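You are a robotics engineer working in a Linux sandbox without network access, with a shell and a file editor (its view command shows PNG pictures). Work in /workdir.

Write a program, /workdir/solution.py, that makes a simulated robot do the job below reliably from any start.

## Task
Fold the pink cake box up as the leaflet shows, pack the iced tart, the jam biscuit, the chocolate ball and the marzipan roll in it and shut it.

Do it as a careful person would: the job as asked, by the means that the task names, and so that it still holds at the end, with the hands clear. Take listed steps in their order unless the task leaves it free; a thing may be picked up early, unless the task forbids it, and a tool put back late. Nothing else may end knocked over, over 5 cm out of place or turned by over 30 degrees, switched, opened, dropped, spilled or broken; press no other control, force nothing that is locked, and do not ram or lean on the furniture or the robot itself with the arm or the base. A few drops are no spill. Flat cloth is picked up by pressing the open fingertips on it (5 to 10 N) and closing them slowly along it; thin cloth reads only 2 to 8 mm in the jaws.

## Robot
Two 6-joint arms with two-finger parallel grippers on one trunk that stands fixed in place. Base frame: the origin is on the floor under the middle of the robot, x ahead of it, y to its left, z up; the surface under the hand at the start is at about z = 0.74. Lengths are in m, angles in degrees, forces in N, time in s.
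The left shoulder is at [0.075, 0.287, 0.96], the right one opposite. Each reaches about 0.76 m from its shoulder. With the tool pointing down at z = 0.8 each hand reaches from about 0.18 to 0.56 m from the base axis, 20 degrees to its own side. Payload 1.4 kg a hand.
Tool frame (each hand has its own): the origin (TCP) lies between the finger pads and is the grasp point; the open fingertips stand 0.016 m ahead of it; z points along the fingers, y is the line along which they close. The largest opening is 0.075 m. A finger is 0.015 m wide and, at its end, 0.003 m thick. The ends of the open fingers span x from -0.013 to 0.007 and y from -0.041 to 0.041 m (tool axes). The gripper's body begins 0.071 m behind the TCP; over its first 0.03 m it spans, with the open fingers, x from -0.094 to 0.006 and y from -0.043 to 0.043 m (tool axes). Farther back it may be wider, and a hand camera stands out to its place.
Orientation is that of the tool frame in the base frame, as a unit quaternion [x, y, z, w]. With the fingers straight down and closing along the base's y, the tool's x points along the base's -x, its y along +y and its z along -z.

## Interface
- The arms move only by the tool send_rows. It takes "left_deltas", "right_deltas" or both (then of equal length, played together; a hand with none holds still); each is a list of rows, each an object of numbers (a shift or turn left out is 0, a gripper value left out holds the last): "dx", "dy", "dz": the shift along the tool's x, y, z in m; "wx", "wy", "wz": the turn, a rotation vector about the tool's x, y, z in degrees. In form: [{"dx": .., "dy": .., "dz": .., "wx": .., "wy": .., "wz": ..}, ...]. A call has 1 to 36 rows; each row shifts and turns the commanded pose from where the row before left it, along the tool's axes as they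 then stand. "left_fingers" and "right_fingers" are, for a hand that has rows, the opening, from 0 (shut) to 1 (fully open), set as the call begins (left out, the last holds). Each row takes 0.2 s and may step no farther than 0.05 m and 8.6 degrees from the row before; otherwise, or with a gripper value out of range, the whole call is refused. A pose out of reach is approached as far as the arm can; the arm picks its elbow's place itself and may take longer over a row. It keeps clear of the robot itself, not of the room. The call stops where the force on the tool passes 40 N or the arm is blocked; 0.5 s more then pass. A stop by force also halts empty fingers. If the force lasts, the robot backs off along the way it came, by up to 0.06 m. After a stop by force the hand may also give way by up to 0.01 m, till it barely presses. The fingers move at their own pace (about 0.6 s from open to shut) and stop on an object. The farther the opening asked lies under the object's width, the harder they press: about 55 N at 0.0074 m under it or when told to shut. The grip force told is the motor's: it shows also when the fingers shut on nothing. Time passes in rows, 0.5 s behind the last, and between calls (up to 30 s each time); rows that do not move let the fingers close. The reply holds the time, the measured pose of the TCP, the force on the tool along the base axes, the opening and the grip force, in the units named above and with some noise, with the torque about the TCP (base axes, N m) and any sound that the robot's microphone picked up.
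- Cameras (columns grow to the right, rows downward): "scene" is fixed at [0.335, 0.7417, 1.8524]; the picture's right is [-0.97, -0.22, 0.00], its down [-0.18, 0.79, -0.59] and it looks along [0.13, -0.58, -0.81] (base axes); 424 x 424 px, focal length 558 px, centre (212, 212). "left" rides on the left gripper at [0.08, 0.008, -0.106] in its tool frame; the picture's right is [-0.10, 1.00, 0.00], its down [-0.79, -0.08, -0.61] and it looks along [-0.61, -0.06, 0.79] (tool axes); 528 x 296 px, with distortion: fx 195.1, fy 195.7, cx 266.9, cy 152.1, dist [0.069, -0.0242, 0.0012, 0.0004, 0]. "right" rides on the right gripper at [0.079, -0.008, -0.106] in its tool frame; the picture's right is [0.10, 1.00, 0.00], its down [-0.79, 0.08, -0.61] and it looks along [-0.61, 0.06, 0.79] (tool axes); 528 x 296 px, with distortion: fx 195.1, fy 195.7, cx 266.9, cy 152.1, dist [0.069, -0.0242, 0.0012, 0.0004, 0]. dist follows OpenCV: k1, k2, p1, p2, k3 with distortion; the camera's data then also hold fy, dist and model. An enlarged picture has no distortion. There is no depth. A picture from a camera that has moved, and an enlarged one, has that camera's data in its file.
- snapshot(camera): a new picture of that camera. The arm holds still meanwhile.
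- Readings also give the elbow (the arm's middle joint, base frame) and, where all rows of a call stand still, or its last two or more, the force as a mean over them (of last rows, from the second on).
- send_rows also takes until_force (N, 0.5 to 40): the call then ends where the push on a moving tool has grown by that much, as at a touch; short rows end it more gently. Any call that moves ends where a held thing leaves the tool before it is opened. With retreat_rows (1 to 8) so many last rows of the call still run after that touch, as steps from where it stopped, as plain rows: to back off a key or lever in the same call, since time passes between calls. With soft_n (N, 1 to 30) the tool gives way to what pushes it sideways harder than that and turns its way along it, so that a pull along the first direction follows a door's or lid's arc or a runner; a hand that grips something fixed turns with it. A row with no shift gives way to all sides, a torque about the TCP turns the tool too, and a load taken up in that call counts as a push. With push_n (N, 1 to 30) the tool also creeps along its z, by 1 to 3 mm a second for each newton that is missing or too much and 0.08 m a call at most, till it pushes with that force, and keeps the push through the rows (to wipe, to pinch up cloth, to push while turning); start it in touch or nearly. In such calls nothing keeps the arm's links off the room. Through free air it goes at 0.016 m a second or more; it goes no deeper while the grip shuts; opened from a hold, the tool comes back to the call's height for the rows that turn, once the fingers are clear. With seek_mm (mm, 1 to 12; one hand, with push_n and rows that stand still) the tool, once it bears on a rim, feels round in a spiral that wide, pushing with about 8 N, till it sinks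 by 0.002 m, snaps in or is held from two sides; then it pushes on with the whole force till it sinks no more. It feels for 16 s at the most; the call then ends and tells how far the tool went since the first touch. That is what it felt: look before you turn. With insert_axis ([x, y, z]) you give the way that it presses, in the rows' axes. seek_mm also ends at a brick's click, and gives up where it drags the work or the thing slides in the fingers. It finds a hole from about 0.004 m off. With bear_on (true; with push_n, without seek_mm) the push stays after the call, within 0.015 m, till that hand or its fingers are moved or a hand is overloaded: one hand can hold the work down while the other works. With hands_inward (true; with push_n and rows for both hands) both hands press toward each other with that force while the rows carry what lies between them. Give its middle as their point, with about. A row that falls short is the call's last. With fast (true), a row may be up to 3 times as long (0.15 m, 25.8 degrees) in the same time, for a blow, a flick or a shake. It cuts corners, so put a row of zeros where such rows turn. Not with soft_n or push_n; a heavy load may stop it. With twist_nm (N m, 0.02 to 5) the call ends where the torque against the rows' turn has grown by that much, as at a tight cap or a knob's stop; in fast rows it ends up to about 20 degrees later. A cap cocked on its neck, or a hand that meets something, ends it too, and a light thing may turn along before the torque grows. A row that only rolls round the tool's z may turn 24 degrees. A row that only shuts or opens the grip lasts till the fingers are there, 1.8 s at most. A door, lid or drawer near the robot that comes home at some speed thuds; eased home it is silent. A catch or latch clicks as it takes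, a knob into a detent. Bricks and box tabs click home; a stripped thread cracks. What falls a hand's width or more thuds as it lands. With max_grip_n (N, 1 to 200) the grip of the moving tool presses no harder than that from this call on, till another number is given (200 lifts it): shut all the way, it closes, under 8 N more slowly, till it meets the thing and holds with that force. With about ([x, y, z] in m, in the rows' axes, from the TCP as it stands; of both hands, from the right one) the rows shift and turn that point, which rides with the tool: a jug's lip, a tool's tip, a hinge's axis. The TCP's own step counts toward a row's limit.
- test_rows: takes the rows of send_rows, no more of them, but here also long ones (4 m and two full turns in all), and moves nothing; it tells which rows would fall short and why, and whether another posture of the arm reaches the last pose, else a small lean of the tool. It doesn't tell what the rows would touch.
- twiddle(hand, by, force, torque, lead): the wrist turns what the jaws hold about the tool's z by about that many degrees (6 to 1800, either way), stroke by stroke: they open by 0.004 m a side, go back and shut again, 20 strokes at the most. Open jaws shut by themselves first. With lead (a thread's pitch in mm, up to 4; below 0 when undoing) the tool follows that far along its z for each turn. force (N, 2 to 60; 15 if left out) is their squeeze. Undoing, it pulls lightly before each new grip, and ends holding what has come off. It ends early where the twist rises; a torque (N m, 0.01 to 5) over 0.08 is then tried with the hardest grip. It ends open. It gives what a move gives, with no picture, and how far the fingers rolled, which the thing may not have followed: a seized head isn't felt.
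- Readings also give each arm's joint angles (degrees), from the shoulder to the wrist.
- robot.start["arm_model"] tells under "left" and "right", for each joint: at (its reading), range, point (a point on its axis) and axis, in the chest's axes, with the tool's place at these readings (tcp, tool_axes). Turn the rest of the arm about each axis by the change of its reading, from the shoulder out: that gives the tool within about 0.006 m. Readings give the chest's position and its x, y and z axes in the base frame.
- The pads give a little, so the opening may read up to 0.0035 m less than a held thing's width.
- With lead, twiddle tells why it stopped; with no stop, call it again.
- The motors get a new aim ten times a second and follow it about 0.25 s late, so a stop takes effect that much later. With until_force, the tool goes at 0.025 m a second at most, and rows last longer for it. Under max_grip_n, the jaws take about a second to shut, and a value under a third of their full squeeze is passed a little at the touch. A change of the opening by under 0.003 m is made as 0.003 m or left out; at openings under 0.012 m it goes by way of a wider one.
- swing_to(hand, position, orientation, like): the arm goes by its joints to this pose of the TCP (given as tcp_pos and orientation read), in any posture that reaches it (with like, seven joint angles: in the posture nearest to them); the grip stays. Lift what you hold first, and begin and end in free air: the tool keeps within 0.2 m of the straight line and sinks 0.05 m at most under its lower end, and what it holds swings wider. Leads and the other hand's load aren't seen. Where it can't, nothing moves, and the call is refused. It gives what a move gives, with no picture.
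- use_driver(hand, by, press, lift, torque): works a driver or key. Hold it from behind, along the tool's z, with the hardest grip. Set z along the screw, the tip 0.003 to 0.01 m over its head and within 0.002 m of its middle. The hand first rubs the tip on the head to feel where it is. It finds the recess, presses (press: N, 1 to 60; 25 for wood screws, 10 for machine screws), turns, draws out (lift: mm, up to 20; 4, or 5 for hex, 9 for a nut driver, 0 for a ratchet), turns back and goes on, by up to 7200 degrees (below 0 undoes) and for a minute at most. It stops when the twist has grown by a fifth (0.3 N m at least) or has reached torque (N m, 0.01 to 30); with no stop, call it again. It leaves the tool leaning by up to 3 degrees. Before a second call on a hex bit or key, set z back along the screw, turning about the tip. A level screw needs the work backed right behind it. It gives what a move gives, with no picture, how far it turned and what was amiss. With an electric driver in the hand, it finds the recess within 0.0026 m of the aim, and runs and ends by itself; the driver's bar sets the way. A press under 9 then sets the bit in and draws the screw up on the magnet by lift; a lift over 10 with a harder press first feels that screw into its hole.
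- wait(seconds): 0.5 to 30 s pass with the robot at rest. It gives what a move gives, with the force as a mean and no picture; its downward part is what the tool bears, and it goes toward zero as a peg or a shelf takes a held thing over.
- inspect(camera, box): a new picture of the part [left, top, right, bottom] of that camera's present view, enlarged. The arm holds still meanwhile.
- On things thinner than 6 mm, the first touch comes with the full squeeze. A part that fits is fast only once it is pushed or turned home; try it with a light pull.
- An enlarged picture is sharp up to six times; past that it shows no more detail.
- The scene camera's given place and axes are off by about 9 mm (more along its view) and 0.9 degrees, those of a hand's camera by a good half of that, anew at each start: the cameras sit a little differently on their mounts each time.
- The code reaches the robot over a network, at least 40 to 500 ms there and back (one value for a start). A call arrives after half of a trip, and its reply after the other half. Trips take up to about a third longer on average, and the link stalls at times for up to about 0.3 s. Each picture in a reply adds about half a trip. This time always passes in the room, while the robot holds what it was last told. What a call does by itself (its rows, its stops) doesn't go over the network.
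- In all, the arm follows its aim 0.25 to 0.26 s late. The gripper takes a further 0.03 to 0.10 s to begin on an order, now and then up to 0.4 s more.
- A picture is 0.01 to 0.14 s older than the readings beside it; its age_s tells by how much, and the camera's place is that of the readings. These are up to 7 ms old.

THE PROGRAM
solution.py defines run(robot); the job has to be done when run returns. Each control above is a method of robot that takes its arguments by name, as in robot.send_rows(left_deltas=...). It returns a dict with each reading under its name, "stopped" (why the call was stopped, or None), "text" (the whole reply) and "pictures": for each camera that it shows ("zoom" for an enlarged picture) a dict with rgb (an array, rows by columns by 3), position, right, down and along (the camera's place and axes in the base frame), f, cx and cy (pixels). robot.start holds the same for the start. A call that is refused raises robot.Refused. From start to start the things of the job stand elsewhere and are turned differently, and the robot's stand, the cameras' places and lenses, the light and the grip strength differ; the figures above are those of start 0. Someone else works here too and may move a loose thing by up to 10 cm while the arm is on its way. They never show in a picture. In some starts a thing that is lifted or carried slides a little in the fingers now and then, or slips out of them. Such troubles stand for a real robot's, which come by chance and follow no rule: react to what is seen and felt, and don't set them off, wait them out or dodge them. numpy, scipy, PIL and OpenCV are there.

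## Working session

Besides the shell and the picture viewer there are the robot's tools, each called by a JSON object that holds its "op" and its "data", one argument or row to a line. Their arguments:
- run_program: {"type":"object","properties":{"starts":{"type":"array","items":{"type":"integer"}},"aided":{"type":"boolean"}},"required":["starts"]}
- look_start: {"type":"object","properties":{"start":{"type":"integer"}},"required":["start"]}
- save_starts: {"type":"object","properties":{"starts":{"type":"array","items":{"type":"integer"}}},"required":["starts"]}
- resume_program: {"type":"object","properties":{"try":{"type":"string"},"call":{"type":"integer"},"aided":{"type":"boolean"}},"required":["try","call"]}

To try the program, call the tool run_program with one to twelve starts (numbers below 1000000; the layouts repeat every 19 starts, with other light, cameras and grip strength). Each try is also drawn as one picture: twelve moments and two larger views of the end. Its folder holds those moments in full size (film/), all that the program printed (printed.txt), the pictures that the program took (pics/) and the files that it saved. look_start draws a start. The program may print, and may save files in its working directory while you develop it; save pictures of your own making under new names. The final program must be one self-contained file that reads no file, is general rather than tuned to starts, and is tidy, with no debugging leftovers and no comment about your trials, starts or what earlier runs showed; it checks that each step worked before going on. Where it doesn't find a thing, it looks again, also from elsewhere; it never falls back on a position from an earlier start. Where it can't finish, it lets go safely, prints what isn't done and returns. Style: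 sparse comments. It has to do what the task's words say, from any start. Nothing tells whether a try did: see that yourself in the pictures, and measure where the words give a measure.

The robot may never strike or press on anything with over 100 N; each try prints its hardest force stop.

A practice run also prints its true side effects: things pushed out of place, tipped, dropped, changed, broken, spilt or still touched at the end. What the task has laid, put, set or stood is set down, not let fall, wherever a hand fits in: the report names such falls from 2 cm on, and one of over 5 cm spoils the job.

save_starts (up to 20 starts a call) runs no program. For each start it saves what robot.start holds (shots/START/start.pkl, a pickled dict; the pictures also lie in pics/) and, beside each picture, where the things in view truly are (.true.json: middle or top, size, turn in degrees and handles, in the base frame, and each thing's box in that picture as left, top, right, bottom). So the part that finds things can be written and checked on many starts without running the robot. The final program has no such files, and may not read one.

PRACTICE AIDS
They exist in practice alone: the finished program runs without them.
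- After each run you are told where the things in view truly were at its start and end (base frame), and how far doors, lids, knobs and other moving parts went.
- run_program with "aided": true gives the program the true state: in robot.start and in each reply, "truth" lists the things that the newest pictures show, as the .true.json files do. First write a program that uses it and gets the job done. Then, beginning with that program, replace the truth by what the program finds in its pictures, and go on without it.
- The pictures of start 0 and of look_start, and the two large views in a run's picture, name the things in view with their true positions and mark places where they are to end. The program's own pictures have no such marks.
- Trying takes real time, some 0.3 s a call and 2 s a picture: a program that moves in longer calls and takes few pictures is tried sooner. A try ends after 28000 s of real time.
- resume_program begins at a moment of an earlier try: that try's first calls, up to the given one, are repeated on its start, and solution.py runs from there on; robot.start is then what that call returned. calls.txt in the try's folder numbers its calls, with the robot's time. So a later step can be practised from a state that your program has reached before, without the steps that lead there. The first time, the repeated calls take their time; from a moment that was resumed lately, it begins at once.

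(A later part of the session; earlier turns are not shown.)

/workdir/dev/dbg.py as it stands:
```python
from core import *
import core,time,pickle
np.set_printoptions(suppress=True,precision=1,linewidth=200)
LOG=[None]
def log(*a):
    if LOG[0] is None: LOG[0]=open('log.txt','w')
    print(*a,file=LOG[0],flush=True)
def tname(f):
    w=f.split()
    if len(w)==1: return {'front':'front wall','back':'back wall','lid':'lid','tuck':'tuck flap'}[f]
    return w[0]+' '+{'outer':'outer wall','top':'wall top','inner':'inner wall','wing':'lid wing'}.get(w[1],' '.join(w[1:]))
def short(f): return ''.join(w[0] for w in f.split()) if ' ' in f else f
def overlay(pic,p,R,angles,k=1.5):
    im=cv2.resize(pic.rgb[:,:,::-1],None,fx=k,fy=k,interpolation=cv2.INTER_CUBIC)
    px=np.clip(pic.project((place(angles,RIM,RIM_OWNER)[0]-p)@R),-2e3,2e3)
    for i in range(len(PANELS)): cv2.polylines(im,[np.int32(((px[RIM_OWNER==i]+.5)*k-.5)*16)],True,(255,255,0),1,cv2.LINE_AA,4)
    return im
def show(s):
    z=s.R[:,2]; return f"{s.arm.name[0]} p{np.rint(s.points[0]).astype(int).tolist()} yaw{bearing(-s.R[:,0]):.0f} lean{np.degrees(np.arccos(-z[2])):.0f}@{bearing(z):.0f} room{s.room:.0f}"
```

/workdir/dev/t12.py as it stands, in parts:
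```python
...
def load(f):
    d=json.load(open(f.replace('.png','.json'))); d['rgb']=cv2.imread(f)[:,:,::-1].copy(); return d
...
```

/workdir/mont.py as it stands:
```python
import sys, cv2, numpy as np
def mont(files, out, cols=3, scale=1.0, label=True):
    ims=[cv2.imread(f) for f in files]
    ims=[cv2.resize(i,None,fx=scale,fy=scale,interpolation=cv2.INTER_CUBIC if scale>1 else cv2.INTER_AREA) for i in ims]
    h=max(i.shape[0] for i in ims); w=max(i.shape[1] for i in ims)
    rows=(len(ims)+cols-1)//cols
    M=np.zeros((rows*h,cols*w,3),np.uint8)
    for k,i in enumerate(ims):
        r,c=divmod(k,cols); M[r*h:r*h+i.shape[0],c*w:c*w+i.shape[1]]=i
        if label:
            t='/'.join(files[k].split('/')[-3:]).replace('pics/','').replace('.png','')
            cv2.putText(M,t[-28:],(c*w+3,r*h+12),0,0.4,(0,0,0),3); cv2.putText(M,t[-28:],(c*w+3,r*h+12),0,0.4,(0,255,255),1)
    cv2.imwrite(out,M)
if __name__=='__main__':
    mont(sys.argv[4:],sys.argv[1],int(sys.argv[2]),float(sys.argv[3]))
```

```bash
cd /workdir && cat src/a_geometry.py src/b_vision.py
```

```text
"""Folds the roll-end cake box, packs the four cakes and shuts it. Lengths are in mm, angles in degrees."""
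from collections import namedtuple
from itertools import product
from operator import attrgetter

import cv2
import numpy as np
from scipy.ndimage import gaussian_filter1d, map_coordinates
from scipy.spatial.distance import cdist
from scipy.spatial.transform import Rotation

X, Y, Z = np.eye(3)
O = np.zeros(3)
DOWN = np.diag([-1.0, 1.0, -1.0])
TABLE = 740.0


class Failure(Exception):
    pass


def vec(*values):
    return np.array(values, float)


def unit(v):
    return np.asarray(v, float) / np.linalg.norm(v)


def turn(rotvec):
    return cv2.Rodrigues(np.radians(np.asarray(rotvec, float)))[0]


def rot(axis, angle):
    return turn(unit(axis) * angle)


def rotvec(R):
    return np.degrees(Rotation.from_matrix(R).as_rotvec())


def heading(angle):
    return rot(Z, angle) @ X


def bearing(v):
    return np.degrees(np.arctan2(v[1], v[0]))


def wrap(angle, period=360):
    return (angle + period / 2) % period - period / 2


# ---------------------------------------------------------------- arm kinematics; a pose is (fingertips, tool axes)

TIP = vec(0, 0, 16)
JOINT_RANGE = np.array([[-148, 173], [-88, 118], [32, 175], [-88, 88], [2, 178], [-118, 118]], float)
JOINT_STIFFNESS = vec(80, 80, 80, 10, 10, 10) * 1000
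JOINT_DRAG = vec(0.1, 0.35, 0.28, 0.17, 0.17, 0.17)
UPPER_ARM, FOREARM, ELBOW_BEND, REACH = 264.0, 252.3, np.radians(13.77), 507.0


def shoulder(side):
    return vec(60, 300 * side, 960)


def inverse(side, tip, R, reach=np.inf):
    wrist = tip - 43.8 * R[:, 0] - 182.4 * R[:, 2] - shoulder(side)
    out = heading(bearing(wrist))
    z = R[:, 2]
    pitch = np.arctan2(z @ out, z[2]) % (2 * np.pi)
    r, h = wrist @ out - 20 - 74 * np.sin(pitch), wrist[2] - 74 * np.cos(pitch)
    r = min(r, np.sqrt(reach ** 2 - h * h))
    c = (r * r + h * h - UPPER_ARM ** 2 - FOREARM ** 2) / (2 * UPPER_ARM * FOREARM)
    elbow = np.arccos(np.clip(c, -1, 1))
    q2 = np.arctan2(r, h) - np.arctan2(FOREARM * np.sin(elbow), UPPER_ARM + FOREARM * np.cos(elbow))
    q3 = elbow + ELBOW_BEND
    x = out * np.cos(pitch) - Z * np.sin(pitch)
    roll = np.arctan2(np.cross(x, R[:, 0]) @ z, x @ R[:, 0])
    lean = np.arcsin(np.clip(z @ np.cross(Z, out), -1, 1))
    return np.degrees([-side * np.arctan2(out[1], out[0]), q2, q3, pitch - q2 - q3,
                       np.pi / 2 + side * lean, -side * roll])


def links(side, joints):
    """The pose, and a point on each joint's axis and that axis."""
    q = np.radians(joints)
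    out = heading(-side * joints[0])
    across = vec(-out[1], out[0], 0)
    link = lambda a: out * np.sin(a) + Z * np.cos(a)
    pitch = q[1] + q[2] + q[3]
    p2 = shoulder(side) + 20 * out
    p3 = p2 + UPPER_ARM * link(q[1])
    p4 = p3 + FOREARM * link(q[1] + q[2] - ELBOW_BEND)
    p5 = p4 + 74 * link(pitch)
    lean = side * (q[4] - np.pi / 2)
    x0, z = link(pitch + np.pi / 2), link(pitch) * np.cos(lean) + across * np.sin(lean)
    x = rot(z, -side * joints[5]) @ x0
    points = np.array([shoulder(side), p2, p3, p4, p5, p5])
    axes = np.array([-side * Z, across, across, across, -side * x0, -side * z])
    return p5 + 43.8 * x + 182.4 * z, np.c_[x, np.cross(z, x), z], points, axes


def forward(side, joints):
    return links(side, joints)[:2]


def jacobian(side, joints):
    tip, _, points, axes = links(side, joints)
    return np.c_[np.cross(axes, tip - points), axes].T


def within_reach(side, tip, R):
    """The pose, drawn in toward the shoulder and turned as far as the joints' ranges call for."""
    return forward(side, np.clip(inverse(side, tip, R, 504), JOINT_RANGE[:, 0] + 2, JOINT_RANGE[:, 1] - 2))


def joint_margin(joints):
    return min(np.min(joints - JOINT_RANGE[:, 0]), np.min(JOINT_RANGE[:, 1] - joints))


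HAND_BALLS = np.array([[-50, 0, -155], [-80, 54, -84], [-80, -54, -84], [85, 0, -134], [15, 0, -120],
                       [-12, 55, -55], [-12, -55, -55], [0, 30, -10], [0, -30, -10]], float)
BALL_RADII = vec(50, 20, 20, 36, 22, 28, 24, 22, 14, 14, 14, 8, 12, 12, 8, 8)


def arm_balls(side, joints):
    """The centres of balls that cover the arm from the elbow on."""
    tip, R, (_, _, elbow, wrist, hub, _), axes = links(side, joints)
    motor = 75 * side * axes[4]
    return np.r_[np.linspace(elbow, wrist, 4), [(wrist + hub) / 2 + motor, hub + motor, hub], tip + HAND_BALLS @ R.T]


def hand_hulls(opening):
    """The corners of the two fingers and of the gripper's body, in the tool's axes from the fingertips."""
    finger = np.array([[4, 0, 0], [-4, 3, 0], *product((7, -70), (0, 27), (-86,))]) + opening / 2 * Y
    return finger, finger * [1, -1, 1], np.array(list(product((7, -94), (-50, 50), (-86, -110))))


def hand_distance(points, opening):
    """How far points, given in the tool's axes from the fingertips, are from the fingers, gripper and camera."""
    x, y, height = points[:, 0], np.abs(points[:, 1]), -points[:, 2]
    fingers = np.max([x - 7, 0.6 * (-x - 7 - 1.4 * height), opening / 2 - y, y - opening / 2 - 2.5 - 0.3 * height,
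                      -height, height - 63], 0)
    body = np.max([x - 7, -x - 94, y - 40 - 0.27 * opening, 63 - height], 0)
    return np.min([fingers, body, np.linalg.norm(points - [80, 0, -130], axis=1) - 30], 0)


# ---------------------------------------------------------------- the box; x points to the lid, y to the left

CARD = 1.5
HALF_DEPTH, HALF_WIDTH, HEIGHT = 58.5, 90.8, 52.0
EAR = [(60, 88.5), (60, 138.5), (64.5, 142.5), (93, 142.5), (106.5, 118), (109, 88.5)]
WING = [(112.5, 82.4), (114.5, 91), (120, 100), (133, 112), (146, 120), (158, 125.5), (202.5, 125.5), (217.5, 82.4)]


def mirrored(half):
    return half + [(x, -y) for x, y in half[::-1]]


def scaled(outline, sx, sy):
    return [(x * sx, y * sy) for x, y in outline]


# Each panel: its parent, a point on its crease, the crease's axis and its outline on the flat blank.
PANELS = {
    'floor': (None, O, X, mirrored([(-58.5, 90.8), (58.5, 90.8)])),
    'front': ('floor', -58.5 * X, Y, mirrored([(-100.2, 3), (-103, 7.4), (-110.5, 10.5), (-110.5, 88.5), (-58.5, 88.5)])),
    'back': ('floor', 58.5 * X, -Y, mirrored([(58.5, 88.5), (110.7, 88.5)])),
    'lid': ('back', 110.7 * X, -Y, mirrored([(110.7, 82.4), (223.5, 82.4)])),
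    'tuck': ('lid', 223.5 * X, -Y, mirrored([(223.5, 78), (247, 78), (256, 76), (263, 71), (267.5, 64), (269.5, 55)])),
}
for _name, _s in (('left', 1), ('right', -1)):
    for _part, _parent, _y, _outline in (
            ('outer', 'floor', 90.8, [(-58.5, 90.8), (-58.5, 142.8), (58.5, 142.8), (58.5, 90.8)]),
            ('top', _name + ' outer', 142.8, [(-55.5, 142.8), (-55.5, 147.6), (55.5, 147.6), (55.5, 142.8)]),
            ('inner', _name + ' top', 147.6, [(-55.5, 147.6), (-52.7, 197.2), (52.7, 197.2), (55.5, 147.6)]),
            ('front ear', 'front', 88.5, scaled(EAR, -1, 1)),
            ('back ear', 'back', 88.5, EAR),
            ('wing', 'lid', 82.4, WING)):
        PANELS[f'{_name} {_part}'] = (_parent, _y * _s * Y, _s * X, scaled(_outline, 1, _s))
FLAPS = list(PANELS)[1:]


def panel_frames(angles):
    """Where each panel's flat coordinates lie in the box's frame, for the angles of FLAPS."""
    frames = {'floor': (CARD / 2 * Z, np.eye(3))}
    for name, angle in zip(FLAPS, angles):
        parent, point, axis, _ = PANELS[name]
        (o, R), Q = frames[parent], turn(axis * angle)
        frames[name] = (o + R @ (point - Q @ point), R @ Q)
    return frames


def rim_points(step):
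    points, tangents, owners = [], [], []
    for i, (_, _, _, outline) in enumerate(PANELS.values()):
        corners = np.c_[outline, np.zeros(len(outline))]
        for a, b in zip(corners, np.roll(corners, -1, 0)):
            n = int(np.ceil(np.linalg.norm(b - a) / step))
            points += [a + (b - a) * k / n for k in range(n)]
            tangents += [(b - a) / n] * n
            owners += [i] * n
    return np.array(points), np.array(tangents), np.array(owners)


def face_points(step):
    grid = np.mgrid[-110:270:step, -192:197:step].reshape(2, -1).T.astype(float)
    inside = [(x, y, 0, i) for i, panel in enumerate(PANELS.values()) for x, y in grid
              if cv2.pointPolygonTest(np.float32(panel[3]), (x, y), True) > 1]
    return np.array(inside)[:, :3], np.array(inside)[:, 3].astype(int)


RIM, RIM_STEP, RIM_OWNER = rim_points(5)
FACE, FACE_OWNER = face_points(16)


def place(angles, points, owners):
    origins, axes = map(np.array, zip(*panel_frames(angles).values()))
    return origins[owners] + np.einsum('nij,nj->ni', axes[owners], points), axes[owners]


# ---------------------------------------------------------------- pictures

class Picture:
    def __init__(self, data):
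        self.rgb = np.asarray(data['rgb'])
        self.position = np.array(data['position']) * 1000
        self.axes = Rotation.from_matrix(np.c_[data['right'], data['down'], data['along']]).as_matrix()
        self.focal = vec(data['f'], data.get('fy', data['f']))
        self.centre = vec(data['cx'], data['cy']) - 0.5
        self.distortion = np.array(data.get('dist', [0] * 5), float)
        self.smooth = cv2.GaussianBlur(self.rgb.astype(np.float32), (0, 0), 0.7)
        logs = np.log(self.smooth + 8)
        self.pinkness = 0.6 * logs[..., 0] + logs[..., 2] - 1.6 * logs[..., 1]
        self.brightness = self.smooth.max(2)
        self.dark = self.brightness < 0.45 * np.percentile(self.brightness, 75)
        reddish = (logs[..., 0] > logs[..., 1] + 0.15) & (self.brightness > 45)
        candidates = self.pinkness[reddish & (self.pinkness > 0.12) & (self.brightness > 90)]
        self.pinkness -= np.median(candidates) if len(candidates) > 500 else 0.25
        self.pink = cv2.morphologyEx(np.uint8(reddish & (self.pinkness > -0.11)), cv2.MORPH_OPEN, np.ones((3, 3))) > 0
        self.hidden = np.zeros(self.pink.shape, np.uint8)
        self.hide([], 0)

    def project(self, points):
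        """Pixels of points given in the camera's axes."""
        xy = points[..., :2] / np.maximum(points[..., 2:], 2)
        r2 = np.minimum(np.sum(xy * xy, -1, keepdims=True), 3)
        k1, k2, p1, p2, _ = self.distortion
        xy = xy * (1 + k1 * r2 + k2 * r2 * r2 + 2 * (xy @ [p2, p1])[..., None] * (r2 < 3)) + r2 * [p2, p1]
        return self.centre + self.focal * xy

    def hide(self, hulls, margin):
        """Marks where parts of the robot, given by points in the camera's axes, may cover things."""
        for hull in hulls:
            if hull[:, 2].max() > 20:
                outline = cv2.convexHull(np.int32(np.clip(self.project(hull), -1e4, 1e4)))
                cv2.fillConvexPoly(self.hidden, outline, 1)
                cv2.polylines(self.hidden, [outline], True, 1, 2 * margin)
        self.pink &= ~(self.dark & (self.hidden > 0))
        self.evidence = np.where(self.pink, 1, np.where(self.dark, 0, -1)).astype(np.int8)

    def rays(self, pixels):
        K = np.array([[self.focal[0], 0, self.centre[0]], [0, self.focal[1], self.centre[1]], [0, 0, 1]])
        xy = cv2.undistortPoints(np.asarray(pixels, float).reshape(-1, 1, 2), K, self.distortion).reshape(-1, 2)
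        return np.c_[xy, np.ones(len(xy))]

    def holds(self, pixels, border=0):
        return np.all((pixels >= border) & (pixels <= np.array(self.rgb.shape[1::-1]) - 1 - border), -1)

    def lookup(self, image, pixels):
        """The image's value at each pixel, 0 outside of it."""
        inside = self.holds(pixels)
        u, v = np.moveaxis(np.rint(pixels * inside[..., None]).astype(int), -1, 0)
        return image[v, u] * inside

    def silhouette(self, position, axes, angles):
        pixels = self.project((place(angles, RIM, RIM_OWNER)[0] - position) @ axes)
        pixels = np.int32(np.clip(pixels, -2e4, 2e4) * 8)
        mask = np.zeros(self.rgb.shape[:2], np.uint8)
        for i in range(len(PANELS)):
            cv2.fillPoly(mask, [pixels[RIM_OWNER == i]], 1, shift=3)
        return mask

    def agreement(self, position, axes, angles):
        return int(np.sum(self.evidence * self.silhouette(position, axes, angles)))

    def match_outline(self, position, axes, angles, span):
        """The rim points on the box's silhouette, with the pixel and normal of the pink edge nearest to each."""
        points, frames = place(angles, RIM + RIM_STEP / 2, RIM_OWNER)
        facing = np.sign(np.sum(frames[:, :, 2] * (position - points), 1))[:, None]
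        points = points + facing * frames[:, :, 2] * CARD / 2
        pixels = self.project((points - position) @ axes)
        ahead = points + 0.2 * np.einsum('nij,nj->ni', frames, RIM_STEP)
        normals = (self.project((ahead - position) @ axes) - pixels)[:, ::-1] * [-1, 1]
        normals /= np.linalg.norm(normals, axis=1, keepdims=True) + 1e-9
        mask = self.silhouette(position, axes, angles).astype(int)
        side = self.lookup(mask, pixels - 3.5 * normals) - self.lookup(mask, pixels + 3.5 * normals)
        use = np.flatnonzero((side != 0) & self.holds(pixels, 5) & ((points - position) @ axes[:, 2] > 40))
        pixels, normals = pixels[use], normals[use] * side[use, None]
        offsets = np.arange(-span - 3, span + 3.1, 0.5)
        where = np.moveaxis(pixels[:, None] + offsets[:, None] * normals[:, None], -1, 0)[::-1]
        pinkness = map_coordinates(self.pinkness, where, order=1, mode='nearest')
        brightness = map_coordinates(self.brightness, where, order=1, mode='nearest')
        slope = -2 * gaussian_filter1d(pinkness, 2, order=1, axis=1)
        hidden = map_coordinates(self.hidden, where, order=0, mode='nearest') > 0
        lit = np.roll(brightness, -6, 1) > 0.6 * np.roll(brightness, 6, 1)
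        beyond = self.lookup(self.pink, np.moveaxis(where[::-1], 0, -1) + 7 * normals[:, None])
        usable = (lit | ~hidden) & (np.roll(pinkness, 6, 1) > -0.13) & (beyond == 0)
        usable[:, :6] = usable[:, -6:] = False
        best = np.argmax(slope * usable * np.exp(-0.35 * (offsets / span) ** 2), 1).clip(1, len(offsets) - 2)
        rows = np.arange(len(use))
        a, b, c = (slope[rows, best + k] for k in (-1, 0, 1))
        shift = offsets[best] + np.clip(0.25 * (a - c) / np.minimum(a - 2 * b + c, -1e-9), -0.5, 0.5)
        found = (b > 0.035) & usable[rows, best]
        local = (RIM + RIM_STEP / 2 + facing * Z * CARD / 2)[use][found]
        return local, RIM_OWNER[use][found], (pixels + shift[:, None] * normals)[found], normals[found]

    def fingertips(self, expected):
        """The pixels where the flanks of the two open fingers meet, or None against a busy background."""
        grey = cv2.GaussianBlur(self.rgb.astype(np.float32).max(2), (0, 0), 0.5)
        tips = []
        for u0, v0 in np.rint(expected).astype(int):
            patch = grey[v0 - 22:v0 + 45, u0 - 35:u0 + 36]
            finger, ground = np.percentile(patch[-12:], 10), np.median(patch[:15])
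            labels = cv2.connectedComponents(np.uint8(patch < finger + 0.45 * (ground - finger)))[1]
            if not labels[-1].any():
                return None
            blob = labels == np.bincount(labels[-1][labels[-1] > 0]).argmax()
            top = np.flatnonzero(blob.any(1))[0]
            if not 2 <= top <= 42:
                return None
            rows, flanks = np.arange(top + 4, top + 20), []
            for row in rows:
                columns = np.flatnonzero(blob[row])
                if columns[0] < 5 or columns[-1] > 65:
                    return None
                for column, way in ((columns[0], -1), (columns[-1], 1)):
                    profile = patch[row, column + way * np.arange(-2, 5)]
                    low, high = min(profile[:3].min(), patch[row, columns].min() + 15), profile[-2:].mean()
                    below = np.flatnonzero(profile[:-1] < (low + high) / 2)
                    if len(below) == 0 or high - low < 25:
                        return None
                    k = below[-1]
                    part = ((low + high) / 2 - profile[k]) / max(profile[k + 1] - profile[k], 1e-3)
                    flanks.append(column + way * (k - 2 + part))
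            flanks = np.reshape(flanks, (-1, 2))
            slopes, starts = np.polyfit(rows, flanks, 1)
            if np.std(rows[:, None] * slopes + starts - flanks, 0).max() > 0.5:
                return None
            row = (7 - (starts[1] - starts[0])) / (slopes[1] - slopes[0])
            tips.append((u0 - 35 + np.mean(slopes * row + starts), v0 - 22 + row))
        return np.array(tips)


def fit_box(picture, position, axes, angles, covariance, spans):
    """Corrects the camera's pose in the box's frame and the flaps' angles, whose joint covariance is given.
    Returns the correction, its covariance and how many rim points agree with it."""
    prior = np.linalg.inv(covariance)
    change, information, inliers = np.zeros(len(prior)), prior, 0
    for span in spans:
        p, R, a = position + change[:3], turn(change[3:6]) @ axes, angles + change[6:]
        local, owners, pixels, normals = picture.match_outline(p, R, a, span)
        if len(local) < 12:
            return change, np.linalg.inv(information), 0

        def misfit(d):
            points = place(angles + d[6:], local, owners)[0] - position - d[:3]
            return np.sum((picture.project(points @ turn(d[3:6]) @ axes) - pixels) * normals, 1)

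        error = misfit(change)
        J = np.array([(misfit(change + 0.01 * e) - error) / 0.01 for e in np.eye(len(prior))]).T
        error, origin = error - J @ change, change
        for k in range(10):
            weights = 0.4 / (1 + ((error + J @ change) / max(0.8, span / 3 * 0.75 ** k)) ** 2)
            information = J.T @ (J * weights[:, None]) + prior
            change = -np.linalg.solve(information, J.T @ (weights * error))
        inliers = int(np.sum(np.abs(misfit(change)) < 1.3))
        if span <= 6 and np.abs(J @ (change - origin)).max() < 0.5:
            break
    return change, np.linalg.inv(information), inliers


def search_box(views, angles, centre, reach, yaws):
    """The box poses (x, y, yaw) around centre that best cover the pink in views of (picture, position, axes)."""
    points = place(angles, FACE, FACE_OWNER)[0]
    shifts = np.mgrid[-reach:reach + 1:12, -reach:reach + 1:12, 0:1].reshape(3, -1).T + vec(*centre[:2], TABLE)
    best = []
    for yaw in yaws:
        score = 0
        for picture, position, axes in views:
            worth = cv2.GaussianBlur(np.where(picture.evidence < 0, -2, picture.evidence).astype(np.float32), (0, 0), 3)
            seen = np.float32((shifts - position) @ axes)[:, None] + np.float32(points @ rot(Z, yaw).T @ axes)
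            score = score + picture.lookup(worth, picture.project(seen)).sum(1)
        best.append((score.max(), *shifts[score.argmax(), :2], yaw))
    best = np.array(best)
    peaks = (best[:, 0] >= np.roll(best[:, 0], 1)) & (best[:, 0] >= np.roll(best[:, 0], -1))
    return best[peaks][np.argsort(-best[peaks, 0])][:3, 1:]


# ---------------------------------------------------------------- the cakes

# Colours as yellowness, redness and lightness against the tray's.
PAPER, ICING, PASTRY, DOUGH, JAM, SPRINKLED, DIPPED, MARZIPAN = np.array([
    [0.08, 0.05, -0.25], [-0.12, -0.04, 0.08], [0.35, 0.2, -0.1], [0.31, 0.1, -0.08],
    [0.05, 0.55, -0.18], [-0.03, 0.03, -0.32], [0, 0.07, -0.4], [0.4, -0.28, -0.17]])
TRAY, FLOOR = TABLE + 4, TABLE + CARD
GROUNDS = {TRAY: O, TABLE: vec(0.22, 0.15, -0.06), FLOOR: vec(-0.05, 0.4, -0.2)}
# A cake's shape is a pile of (colour, rings as radius and place along its axis); the roll lies on its side.
Cake = namedtuple('Cake', 'width height spot shape')
CAKES = {
    'iced tart': Cake(54, 25, (26, -35), [(PAPER, (20, 0), (26.5, 15)), (PASTRY, (25.5, 15), (24.5, 21)), (ICING, (21.5, 22), (17, 25))]),
    'jam biscuit': Cake(48, 24, (-21, 24), [(PAPER, (18, 0), (23.5, 11)), (DOUGH, (22.5, 11), (21.5, 17), (15, 23)), (JAM, (9.5, 24))]),
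    'chocolate ball': Cake(42, 30, (26, 43), [(PAPER, (14, 0), (20.5, 14)), (SPRINKLED, (19.5, 14), (17, 23), (9, 30))]),
    'marzipan roll': Cake(26, 25, (-25, -41), [(DIPPED, (13, -33), (13, -20)), (MARZIPAN, (12.5, -20), (12.5, 20)), (DIPPED, (13, 20), (13, 33))]),
}
RING = np.array([heading(angle) for angle in range(0, 360, 15)])
Find = namedtuple('Find', 'score foot axis')


def draw_cake(cake, foot, axis, eye, pixel):
    """How a cake looks from eye, cast on the level 15 above its foot, and the mask of it and its surroundings."""
    half, centre = int(64 / pixel), foot + 15 * Z
    mask = np.zeros((2 * half + 1, 2 * half + 1), np.uint8)
    image = np.float32(mask[..., None] + GROUNDS[foot[2]])
    base, R = foot, np.eye(3)
    if axis is not None:
        base, R = foot + cake.height / 2 * Z, rot(Z, axis + 180 * (heading(axis) @ (eye - foot) < 0)) @ rot(Y, 90)
    for colour, *rings in cake.shape:
        points = base + np.vstack([radius * RING + along * Z for radius, along in rings]) @ R.T - eye
        cast = eye + points * (centre[2] - eye[2]) / points[:, 2:] - centre
        outline = cv2.convexHull(np.int32(16 * (half + cast[:, 1::-1] / pixel)))
        cv2.fillConvexPoly(image, outline, colour.tolist(), shift=4)
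        cv2.fillConvexPoly(mask, outline, 1, shift=4)
    blur = np.hypot(np.linalg.norm(eye - foot) / 170, 1.5) / pixel
    return cv2.GaussianBlur(image, (0, 0), blur), cv2.distanceTransform(1 - mask, cv2.DIST_L2, 3) < 8 / pixel


def match_cake(colours, picture, eye, axes, cake, foot, turns, reach, pixel):
    """The best place for a cake within a square around foot."""
    n = int(reach / pixel) + int(64 / pixel)
    grid = np.mgrid[-n:n + 1, -n:n + 1, 0:1][..., 0].transpose(1, 2, 0) * pixel + foot + 15 * Z
    pixels = np.float32(picture.project((grid - eye) @ axes))
    seen = np.float32(picture.lookup(1 - picture.hidden, pixels))
    if seen.mean() < 0.1:
        return Find(0, foot, None)
    patch = cv2.GaussianBlur(cv2.remap(colours, pixels, None, cv2.INTER_LINEAR), (0, 0), 1.5 / pixel) * seen[..., None]
    power, finds = np.sum(patch ** 2, 2), []
    slide = lambda image, kernel: cv2.matchTemplate(image, np.float32(kernel), cv2.TM_CCORR)
    for axis in turns:
        drawing, mask = draw_cake(cake, foot, axis, eye, pixel)
        drawing = (drawing - drawing[mask].mean(0)) * mask[..., None]
        count = np.maximum(slide(seen, mask), 1)
        means = [slide(patch[..., k], mask) / count for k in range(3)]
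        common = slide(patch, drawing) - sum(means[k] * slide(seen, drawing[..., k]) for k in range(3))
        spread, energy = slide(power, mask) - count * sum(mean ** 2 for mean in means), np.sum(drawing ** 2)
        scores = common / np.sqrt(energy * np.maximum(spread, 0.25 * energy))
        best = np.unravel_index(scores.argmax(), scores.shape)
        finds.append(Find(scores[best], foot + np.r_[np.array(best) - int(reach / pixel), 0] * pixel, axis))
    return max(finds, key=attrgetter('score'))


def find_cake(picture, eye, axes, name, around, reach):
    """Searches a picture for a cake that stands within reach of a place, and on its level."""
    cake, lying, logs = CAKES[name], name == 'marzipan roll', np.log(picture.smooth + 8)
    colours = np.float32(logs @ np.array([[0.5, 0.5, -1], [1, -1, 0], [0.16, 0.16, 0.08]]).T)
    match = lambda *arguments: match_cake(colours, picture, eye, axes, cake, *arguments)
    count = int(np.ceil(reach / 60))
    tiles = (np.arange(count) * 2 + 1 - count) * reach / count
    finds = [match(around + [dx, dy, 0], range(0, 180, 20) if lying else [None], reach / count, 3) for dx, dy in product(tiles, tiles)]
    finds = sorted(finds, key=attrgetter('score'))[-3:]
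    for span, step, pixel in ((8, 5, 1.5), (3, 1.5, 0.7)):
        finds = [match(foot, axis + step * np.arange(-2, 3) if lying else [None], span, pixel) for score, foot, axis in finds if score > 0]
    return max(finds, key=attrgetter('score'), default=Find(0, around, None))
```

```bash
cd /workdir && cat dev/harness.py dev/build.py sm.sh lf.sh; cat src/0*.py 2>/dev/null; ls src dev
```

```text
from dbg import *
import traceback,os,copy
class Wrap:
    def __init__(s,robot): s._r=robot; s.start=robot.start; s.Refused=robot.Refused; s.n=0; s.truth={}; s.seen=[]; s.t=0; s.lastpics={}; s.eat(robot.start)
    def eat(s,r):
        if 'truth' in r:
            s.seen=[t['name'].replace('pink cake box ','') for t in r['truth']]
            for n,t in zip(s.seen,r['truth']): s.truth[n]=t
        if 'right' in r.get('pictures',{}): s.lastpic=r['pictures']['right']
        s.lastpics.update(r.get('pictures',{}))
        if 'left_ft_force' in r: s.F={k:np.linalg.norm(r[k+'_ft_force']) for k in('left','right')}
        s.t=r.get('t',s.t); s.reply=r; return r
    def __getattr__(s,k):
        f=getattr(s._r,k)
        def g(**kw):
            s.n+=1; r=s.eat(f(**kw))
            if k not in('snapshot','inspect'):
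                ex=[l[:210] for l in r['text'].split('\n') if not l.startswith(('left_','right_','t:','chest','left joints','right joints','stops so','stopped: None','stopped: no'))]
                if max(s.F.values())>28: log('  F',s.n,{k[0]:np.round(r[k+'_ft_force']).astype(int).tolist() for k in s.F if s.F[k]>28},[f.name for f in traceback.extract_stack()[-6:-2] if f.name not in('move','go','run')][-1:])
                if ex: log('  #',s.n,ex,*([repr(r['stopped'])[:60]] if r['stopped'] else []))
            return r
        return g
def dev(Base):
    class Dev(Base):
        verbose=True
        def note(s,tag,arm=None,at=O):
            if not s.verbose: return
            r=s.robot
            if arm is not None and r.truth and s.last!=r.n: r.snapshot(camera=arm.name)
            a=' '.join(f"{short(f)}={r.truth[tname(f)]['now']:.0f}({s.angle(f):.0f})" for f in FLAPS if tname(f) in r.seen and (abs(r.truth[tname(f)]['now'])>2 or abs(s.angle(f))>2) and not (abs(s.angle(f)-89)<2.5 and abs(r.truth[tname(f)]['now']-89.5)<3))
            b=r.truth.get('pink cake box')
            log(f'{r.n} {r.t:.0f}s {tag}',*([arm.name[0],s.where(arm,at),'f',s.push(arm),f'w{arm.width:.0f}',*(['e',arm.strain()] if s.errs else [])] if arm else []),*[f'F{k[0]}{v:.0f}' for k,v in r.F.items() if v>26],'|',a,'|',*([np.array([b['centre'][0]*1e3,b['centre'][1]*1e3,wrap(b['yaw']+90)]).astype(int),f"tilt{b['tilt']}"*(b['tilt']>0)] if b else []),np.rint(s.state[BOX]).astype(int))
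        last=-1; errs=False; clicks=0
        def judge(s,arm,pic,*a):
            p0=s.where(arm); before=copy.deepcopy({k:v for k,v in s.__dict__.items() if k in('state','covariance','left','right','arms','fixed')})
            t0=time.process_time(); ok=Base.judge(s,arm,pic,*a); r=s.robot; s.last=r.n; d=np.linalg.norm(s.where(arm)-p0); b=s.best
            T={f:r.truth[tname(f)]['now'] for f in FLAPS if tname(f) in r.seen}
            off=[f"{short(f)}={T[f]:.0f}({s.angle(f):.0f})" for f in T if abs(T[f]-s.angle(f))>7]
            if not ok or d>10 or b.inliers<45 or b.spill>0.015 or b.surprise>30 or off: log(f'  look#{r.n} {arm.name[0]} ok={ok} shift {d:.0f} n{b.inliers} sp{b.spill:.3f} bare{b.bare:.2f} su{b.surprise:.0f} {time.process_time()-t0:.1f}s',*off)
            os.makedirs('ov',exist_ok=True); cv2.imwrite(f'ov/{r.n:03d}.jpg',overlay(pic,*s.view(arm,b.state),b.state[ANGLES]))
            pickle.dump((before,arm.name,r.lastpics[arm.name],a,T),open(f'ov/{r.n:03d}.pkl','wb'))
            return ok
        def snapshot(s,arm):
            s.pic=Base.snapshot(s,arm)
            if arm is s.right and s.step=='pack':
                T=s.robot.truth; s.shots.append(dict(n=s.robot.n,known=dict(s.cakes),state=s.state[:3].copy(),data=s.robot.lastpic,cam=arm.camera(s.state),pose=s.pose(arm),w=arm.width,truth={n:T[n] for n in CAKES if n in s.robot.seen},by=traceback.extract_stack()[-2].name))
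                pickle.dump(s.shots,open('cakes.pkl','wb'))
            return s.pic
        step=None
        def ck(s,name):
            s.__dict__.pop("note",None)
            d={k:v for k,v in s.__dict__.items() if k not in('robot','pic','sight','shots','best')}
            pickle.dump((d,s.robot.n,s.robot.truth),open(f'ck_{name}.pkl','wb')); log(f'== ck {name} call {s.robot.n} t {s.robot.t}')
        def film(s,size=450,p=None):
            c=s.scene0; d=(box_frame(s.state)[0]+[0,0,50] if p is None else p)-c.position; u,v=c.project(d@c.axes); r=c.focal[0]*size/2/(d@c.axes[:,2])
            u,v=np.clip([u,v],r,424-r); z=s.robot.inspect(camera='scene',box=[float(x) for x in(u-r,v-r,u+r,v+r)])['pictures']['zoom']
            os.makedirs('ov',exist_ok=True); cv2.imwrite(f'ov/{s.robot.n:03d}z.jpg',z['rgb'][:,:,::-1])
        def zoom(s,arm,at=O,r=45):
            p,A=arm.camera_mount(s.state); u,v=s.pic0.project((at-p)@A)
            u,v=np.clip(u,r,528-r),np.clip(v,r,296-r); z=s.robot.inspect(camera=arm.name,box=[float(x) for x in(u-r,v-r,u+r,v+r)])['pictures']['zoom']
            os.makedirs('ov',exist_ok=True); cv2.imwrite(f'ov/{s.robot.n:03d}h.jpg',z['rgb'][:,:,::-1])
        def peek(s,arm,point,r=30,flat=None):
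            p,A=s.view(arm); u,v=s.pic0.project((point-p)@A)
            u,v=np.clip(u,r,528-r),np.clip(v,r,296-r); z=s.robot.inspect(camera=arm.name,box=[float(x) for x in(u-r,v-r,u+r,v+r)])['pictures']['zoom']
            os.makedirs('ov',exist_ok=True); cv2.imwrite(f'ov/{s.robot.n:03d}p.jpg',z['rgb'][:,:,::-1])
            if flat:
                zp=Picture(z); wide=s.pic; A2=A@(wide.axes.T@zp.axes); k=12
                gu,gv=np.meshgrid(np.arange(-flat*k,flat*k)/k,np.arange(-15*k,15*k)/k)
                P=np.stack([point[0]+gu,point[1]-gv,0*gu+point[2]],-1); px=zp.project((P-p)@A2).astype(np.float32)
                im=cv2.remap(z['rgb'][:,:,::-1],px[...,0],px[...,1],cv2.INTER_LINEAR)
                for m in range(-14,15,2): cv2.line(im,(0,(15-m)*k),(10+10*(m%10==0),(15-m)*k),(255,0,0))
                for m in range(-flat,flat,2): cv2.line(im,((flat+m)*k,0),((flat+m)*k,10+10*(m%10==0)),(255,0,0))
                cv2.imwrite(f'ov/{s.robot.n:03d}f.jpg',im)
        pic0=Picture(pickle.load(open('/workdir/shots/0/start.pkl','rb'))['pictures']['left'])
    def make(robot,ck=None):
        w=Wrap(robot)
        if ck is None:
            g=Dev(w); g.scene0=Picture(robot.start['pictures']['scene']); return g
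        g=Dev.__new__(Dev); d,w.n,w.truth=pickle.load(open(ck,'rb')); g.__dict__.update(d); g.robot=w
        for a in g.arms:
            if not hasattr(a,'adrift'): a.adrift=False
        return g
    return make
def guard(f):
    def run(robot):
        try: f(robot)
        except Exception: log(traceback.format_exc()[-700:])
    return run
def drive(robot,ck=None,until=None,cls=None):
    g=dev(cls or Job)(robot,ck); g.shots=[]
    first=0 if ck is None else Job.STEPS.index(os.path.basename(ck)[3:-4])+1
    for step in Job.STEPS[first:]:
        g.step=step
        try: getattr(g,step)()
        except Exception:
            log(traceback.format_exc()[-500:]); print('FAILED in',step); g.film(); return g
        if step=='pack' and g.robot.truth:
            T=g.robot.truth; b=T['pink cake box']; B=rot(Z,b['yaw']+90)
            log('  ',*[f"{n[:5]} {(np.array(T[n]['centre'])-b['centre'])*1e3@B} t{T[n]['tilt']}" for n in CAKES])
        g.ck(step)
        if step==until: break
    return g
import glob
open('/workdir/dev/core.py','w').write(''.join(open(f).read() for f in sorted(glob.glob('/workdir/src/*.py'))))
#!/bin/bash
# short summary of the runs with a number
for d in /workdir/runs/$1_*; do echo "=== $(basename $d): $(grep '== ck' $d/log.txt | tail -1) $(grep -h FAILED $d/printed.txt)"; grep -e '  #' -e 'ok=False' -e 'Failure' -e 'Error' -e 'iced  ' -e RETRY -e '  F ' $d/log.txt | grep -v -e 'click' -e 'raise ' | cut -c1-${2:-170} | head -${3:-8}; grep ' end l' $d/log.txt | cut -d'|' -f2-; done
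#!/bin/bash
# log of a run from a pattern on, without the walls' angles
sed -n "/${2:-.}/,\$p" /workdir/runs/$1/log.txt | sed -E 's/(front|[lr][fb]e|[lr][oti])=[-0-9]*\([-0-9]*\) //g' | grep -v -e '^  File' -e '^    [a-z~^]' -e Traceback | tr -s ' ' | cut -c1-${3:-170}
dev:
__pycache__
b1.py
build.py
c1.py
c10.py
c2.py
c3.py
c4.py
c5.py
c6.py
c7.py
c8.py
c9.py
caps.npy
col1.pkl
colchk.py
colfit.py
colfit2.py
colfit3.py
colfit4.py
colfit5.py
core.py
d1.py
d10.py
d11.py
d12.py
d13.py
d14.py
d15.py
d2.py
d3.py
d4.py
d5.py
d6.py
d7.py
d8.py
d9.py
dbg.py
design.py
dry.py
ev.py
harness.py
k1.py
kin.py
lib.py
o2.py
old_fold.py
old_hands.py
ortho.py
p1.py
rp.py
sol_039.py
t1.py
t10.py
t11.py
t12.py
t2.py
t3.py
t4.py
t5.py
t6.py
t7.py
t8.py
t9.py
vis.py
viz.py
w1.py
w2.py
w3.py
w4.py
w5.py
w6.py
w7.py
x1.py

src:
a_geometry.py
b_vision.py
c_rig.py
d_hands.py
e_fold.py
f_pack.py
g_shut.py
h_job.py
```

```bash
cd /workdir && ls runs/084_start3 | head -30; ./lf.sh 084_start3 'ck set_box' 190 | head -40; grep -l -i -e 'someone' -e 'slid' -r runs/*/calls.txt 2>/dev/null | head
```

```text
cakes.pkl
calls.txt
ck_find_blank.pkl
ck_fold_back.pkl
ck_fold_ears.pkl
ck_fold_front.pkl
ck_fold_left_side.pkl
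ck_fold_right_side.pkl
ck_set_box.pkl
film
film.png
log.txt
ov
pics
printed.txt
solution.py
== ck set_box call 328 t 552.6
330 555s iced tart plan [ 12. 24. -30. 38.] | lid=-43(-44) tuck=0(2) lw=11(17) | [340 141 39] [336 141 38]
332 568s saw 0.80 [3. 0.7 0. ] None | lid=-43(-44) tuck=0(2) lw=11(17) | [340 141 39] [336 141 38]
334 570s saw 0.78 [-0.7 1.5 0. ] None | lid=-43(-44) tuck=0(2) lw=11(17) | [340 141 39] [336 141 38]
336 574s touch -5.9 | lid=-43(-44) tuck=0(2) lw=11(17) | [340 141 39] [336 141 38]
337 577s before [-3.5 -1. -5.2] | lid=-43(-44) tuck=0(2) lw=11(17) | [340 141 39] [336 141 38]
338 581s offset 2.6 -2.7 -4.9 | lid=-43(-44) tuck=0(2) lw=11(17) | [340 141 39] [336 141 38]
339 581s grip [ 4.4 -0. 3.4] r [-136.6 -399.6 8.9] f [-0.3 0.1 0.1] w46 | lid=-43(-44) tuck=0(2) lw=11(17) | [340 141 39] [336 141 38]
 look#342 r ok=True shift 74 n132 sp0.001 bare0.04 su18 0.8s front=89(97)
 look#344 r ok=True shift 42 n76 sp0.000 bare0.03 su2 0.9s lid=-43(-50)
 look#346 r ok=True shift 3 n120 sp0.013 bare0.04 su2 0.1s back=89(99) lid=-43(-53)
350 596s down r [ 18.2 -39.1 9.8] f [ 1. 0.2 -2.4] w43 | back=89(99) lid=-43(-53) | [281 234 37] [283 243 37]
352 600s down r [ 16.1 -33.2 9.4] f [-0.1 -0.1 -1.4] w43 | back=89(99) lid=-43(-53) | [281 234 37] [283 243 37]
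354 603s down r [ 12.6 -27.9 9.3] f [-1. -0.5 -0.6] w43 | back=89(99) lid=-43(-53) | [281 234 37] [283 243 37]
358 608s saw 0.87 [-2.2 -6. 0. ] None | back=89(99) lid=-43(-53) | [281 234 37] [283 243 37]
358 608s jam biscuit plan [14. 20. 80. 0.] | back=89(99) lid=-43(-53) | [281 234 37] [283 243 37]
360 614s saw 0.80 [3.8 1.5 0. ] None | back=89(99) lid=-43(-53) lw=11(12) | [281 234 37] [283 243 37]
362 616s saw 0.81 [ 0. -0.7 0. ] None | back=89(99) lid=-43(-53) lw=11(12) | [281 234 37] [283 243 37]
364 620s touch -3.8 | back=89(99) lid=-43(-53) lw=11(12) | [281 234 37] [283 243 37]
365 622s before [-4.3 -1.3 -5.6] | back=89(99) lid=-43(-53) lw=11(12) | [281 234 37] [283 243 37]
366 626s offset 2.9 5.3 -5.7 | back=89(99) lid=-43(-53) lw=11(12) | [281 234 37] [283 243 37]
367 626s grip [4.7 0.1 4.3] r [-182.4 -421.4 9.7] f [-0.1 0.1 -1. ] w39 | back=89(99) lid=-43(-53) lw=11(12) | [281 234 37] [283 243 37]
373 634s down r [-164.1 -507.6 3.3] f [ 0.2 -0.2 -0.8] w39 | back=89(99) lid=-43(-53) lw=11(12) | [281 234 37] [283 243 37]
377 639s saw 0.84 [-2.2 -0.8 0. ] None | back=89(99) lid=-43(-53) lw=11(12) | [281 234 37] [283 243 37]
377 639s jam biscuit plan [ 15. 24. -30. 60.] | back=89(99) lid=-43(-53) lw=11(12) | [281 234 37] [283 243 37]
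379 643s saw 0.88 [-0.7 0. 0. ] None | back=89(99) lid=-43(-53) lw=11(12) | [281 234 37] [283 243 37]
381 644s saw 0.86 [ 0.8 -1.5 0. ] None | back=89(99) lid=-43(-53) lw=11(12) | [281 234 37] [283 243 37]
383 649s touch -1.4 | back=89(99) lid=-43(-53) lw=11(12) | [281 234 37] [283 243 37]
384 652s before [-4.6 0.9 -7. ] | back=89(99) lid=-43(-53) lw=11(12) | [281 234 37] [283 243 37]
385 655s offset 5.5 -1.2 -8.2 | back=89(99) lid=-43(-53) lw=11(12) | [281 234 37] [283 243 37]
386 655s grip [ 7. -0. 5.8] r [-161.4 -514.1 12.2] f [ 0.6 -0.6 -2.2] w38 | back=89(99) lid=-43(-53) lw=11(12) | [281 234 37] [283 243 37]
392 665s down r [-148.5 -434.6 3.9] f [ 0.2 -0.1 -1. ] w39 | back=89(99) lid=-43(-53) lw=11(12) | [281 234 37] [283 243 37]
396 670s saw 0.83 [-0.7 0. 0. ] None | back=89(99) lid=-43(-53) lw=11(12) | [281 234 37] [283 243 37]
396 670s jam biscuit plan [ 15. 24. 60. -30.] | back=89(99) lid=-43(-53) lw=11(12) | [281 234 37] [283 243 37]
398 673s saw 0.84 [ 0. -1.5 0. ] None | back=89(99) lid=-43(-53) lw=11(12) | [281 234 37] [283 243 37]
400 674s saw 0.84 [-0.7 -0.7 0. ] None | back=89(99) lid=-43(-53) lw=11(12) | [281 234 37] [283 243 37]
402 678s touch -0.4 | back=89(99) lid=-43(-53) lw=11(12) | [281 234 37] [283 243 37]
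403 681s before [-4.6 -1.2 -7.3] | back=89(99) lid=-43(-53) lw=11(12) | [281 234 37] [283 243 37]
404 685s offset 4.8 3.8 -7.5 | back=89(99) lid=-43(-53) lw=11(12) | [281 234 37] [283 243 37]
405 685s grip [6.8 0.1 5.2] r [-144.6 -437.6 11.5] f [-0.2 0.2 -1.1] w39 | back=89(99) lid=-43(-53) lw=11(12) | [281 234 37] [283 243 37]
```

```bash
cd /workdir && grep -h -E 'look#.*shift ([4-9][0-9]|1[0-9][0-9]) ' runs/0[6-8]*/log.txt /dev/null -H | cut -c1-140 | head -40; grep -H 'saw ' runs/0[6-8]*/log.txt | awk -F'[][]' '{split($2,a," "); d=sqrt(a[1]^2+a[2]^2); if (d>25) print $1, $2}' | cut -c1-120 | head -20
```

```text
runs/084_start3/log.txt:  look#342 r ok=True shift 74 n132 sp0.001 bare0.04 su18 0.8s front=89(97)
runs/084_start3/log.txt:  look#344 r ok=True shift 42 n76 sp0.000 bare0.03 su2 0.9s front=89(97) lid=-43(-50)
runs/066_start0/log.txt:392 678s saw 0.53   9.1 54.8  2.5
runs/066_start0/log.txt:394 683s saw 0.44  -6.  30.7  0. 
runs/084_start14/log.txt:395 671s saw 0.61  -42.8  93.    0. 
runs/084_start14/log.txt:397 678s saw 0.43   96.8 108.7   0. 
```

```bash
cd /workdir && cat > /tmp/a.py <<'E'
import sys,pickle; sys.path.insert(0,'/workdir/dev')
from harness import *
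for run in sys.argv[1:]:
    S=pickle.load(open(f'/workdir/runs/{run}/cakes.pkl','rb'))
    print(run)
    for s in S:
        if s['by'] in('look','put'):
            held=[(n[:5],np.round(np.array(t['centre'])*1e3-[0,0,740+CAKES[n].height/2]),t['tilt']) for n,t in s['truth'].items() if t['centre'][2]>0.775]
            print(' ',s['n'],s['by'],np.round(s['state']),np.round(s['pose'][0]-[0,0,740]),held)
E
python3 /tmp/a.py 084_start3 084_start8 084_start10 084_start11 084_start14 | cut -c1-150; python3 mont.py m.png 3 0.9 runs/084_start3/ov/342.jpg runs/084_start3/ov/344.jpg runs/084_start3/ov/346.jpg
```

```text
084_start3
  342 look [336. 141.  38.] [377. 131.  68.] [('iced ', array([381., 124.,  52.]), 3)]
  344 look [301. 206.  35.] [342. 194.  68.] [('iced ', array([346., 190.,  54.]), 2)]
  346 look [281. 242.  37.] [316. 214.  66.] [('iced ', array([320., 209.,  54.]), 2)]
  348 put [283. 243.  37.] [321. 219.  37.] [('iced ', array([324., 216.,  24.]), 2)]
  371 put [283. 243.  37.] [ 465. -261.   38.] [('jam b', array([ 467., -261.,   33.]), 1)]
  390 put [283. 243.  37.] [ 430. -190.   41.] [('jam b', array([ 431., -200.,   33.]), 1)]
  409 put [283. 243.  37.] [ 464. -262.   41.] [('jam b', array([ 464., -258.,   34.]), 1)]
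  428 put [283. 243.  37.] [ 431. -191.   42.] [('jam b', array([ 432., -200.,   34.]), 1)]
  447 put [283. 243.  37.] [ 464. -262.   40.] [('jam b', array([ 465., -258.,   35.]), 0)]
  466 put [283. 243.  37.] [ 430. -188.   41.] [('jam b', array([ 432., -195.,   34.]), 1)]
  485 put [283. 243.  37.] [ 465. -262.   41.] [('jam b', array([ 464., -257.,   35.]), 1)]
084_start8
  364 look [336. 143.  38.] [378. 136.  71.] [('iced ', array([378., 129.,  60.]), 2)]
  366 put [337. 142.  38.] [382. 132.  38.] [('iced ', array([385., 126.,  32.]), 1)]
  384 look [337. 142.  38.] [304. 154.  69.] [('jam b', array([309., 148.,  58.]), 2)]
  386 put [337. 142.  38.] [308. 148.  35.] [('jam b', array([313., 145.,  29.]), 2)]
  404 look [337. 142.  38.] [332. 194.  72.] [('choco', array([343., 193.,  59.]), 1)]
  406 put [337. 142.  38.] [334. 193.  37.] [('choco', array([347., 194.,  30.]), 1)]
  424 look [337. 143.  38.] [341.  97.  68.] [('marzi', array([349.,  92.,  60.]), 2)]
  426 put [337. 142.  37.] [340.  96.  33.] [('marzi', array([346.,  92.,  28.]), 1)]
084_start10
  346 look [333. 142.  38.] [372. 127.  71.] [('iced ', array([363., 135.,  64.]), 1)]
  348 put [334. 143.  38.] [378. 135.  38.] [('iced ', array([370., 144.,  32.]), 1)]
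  366 look [334. 143.  38.] [303. 159.  74.] [('jam b', array([290., 161.,  66.]), 1)]
  368 put [334. 143.  38.] [304. 150.  35.] [('jam b', array([290., 155.,  30.]), 1)]
  386 look [334. 143.  38.] [333. 196.  71.] [('choco', array([328., 209.,  61.]), 1)]
  388 put [334. 144.  38.] [329. 194.  35.] [('choco', array([326., 209.,  30.]), 1)]
  406 look [334. 144.  38.] [338. 103.  70.] [('marzi', array([334., 107.,  64.]), 2)]
  408 put [334. 144.  38.] [337.  98.  36.] [('marzi', array([333., 105.,  32.]), 1)]
084_start11
  398 look [333. 142.  38.] [372. 131.  69.] [('iced ', array([375., 125.,  56.]), 1)]
  400 put [335. 145.  39.] [377. 133.  37.] [('iced ', array([380., 132.,  30.]), 0)]
  418 look [335. 144.  39.] [304. 154.  71.] [('jam b', array([305., 149.,  58.]), 1)]
  420 put [335. 144.  39.] [304. 152.  33.] [('jam b', array([306., 151.,  27.]), 0)]
  438 look [335. 144.  39.] [322. 198.  69.] [('choco', array([326., 201.,  56.]), 1)]
  440 put [335. 145.  39.] [332. 195.  36.] [('choco', array([339., 202.,  29.]), 0)]
  459 look [335. 145.  39.] [339. 100.  69.] [('marzi', array([346., 100.,  58.]), 3)]
  461 put [335. 145.  39.] [339.  98.  38.] [('marzi', array([344., 100.,  30.]), 2)]
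084_start14
  353 look [335. 143.  39.] [378. 140.  68.] [('iced ', array([381., 130.,  60.]), 1)]
  355 put [335. 142.  39.] [380. 131.  33.] [('iced ', array([385., 123.,  30.]), 1)]
  373 look [335. 142.  39.] [306. 154.  69.] [('jam b', array([316., 147.,  59.]), 1)]
  375 put [335. 142.  39.] [306. 149.  37.] [('jam b', array([314., 146.,  29.]), 1)]
  411 look [335. 142.  39.] [334. 193.  68.] [('choco', array([347., 192.,  53.]), 1)]
  413 put [335. 142.  39.] [332. 195.  40.] [('choco', array([349., 196.,  31.]), 1)]
  432 look [335. 142.  39.] [339.  97.  67.] [('marzi', array([347.,  97.,  56.]), 4)]
  434 put [335. 142.  39.] [339.  94.  40.] [('marzi', array([345.,  95.,  30.]), 3)]
```

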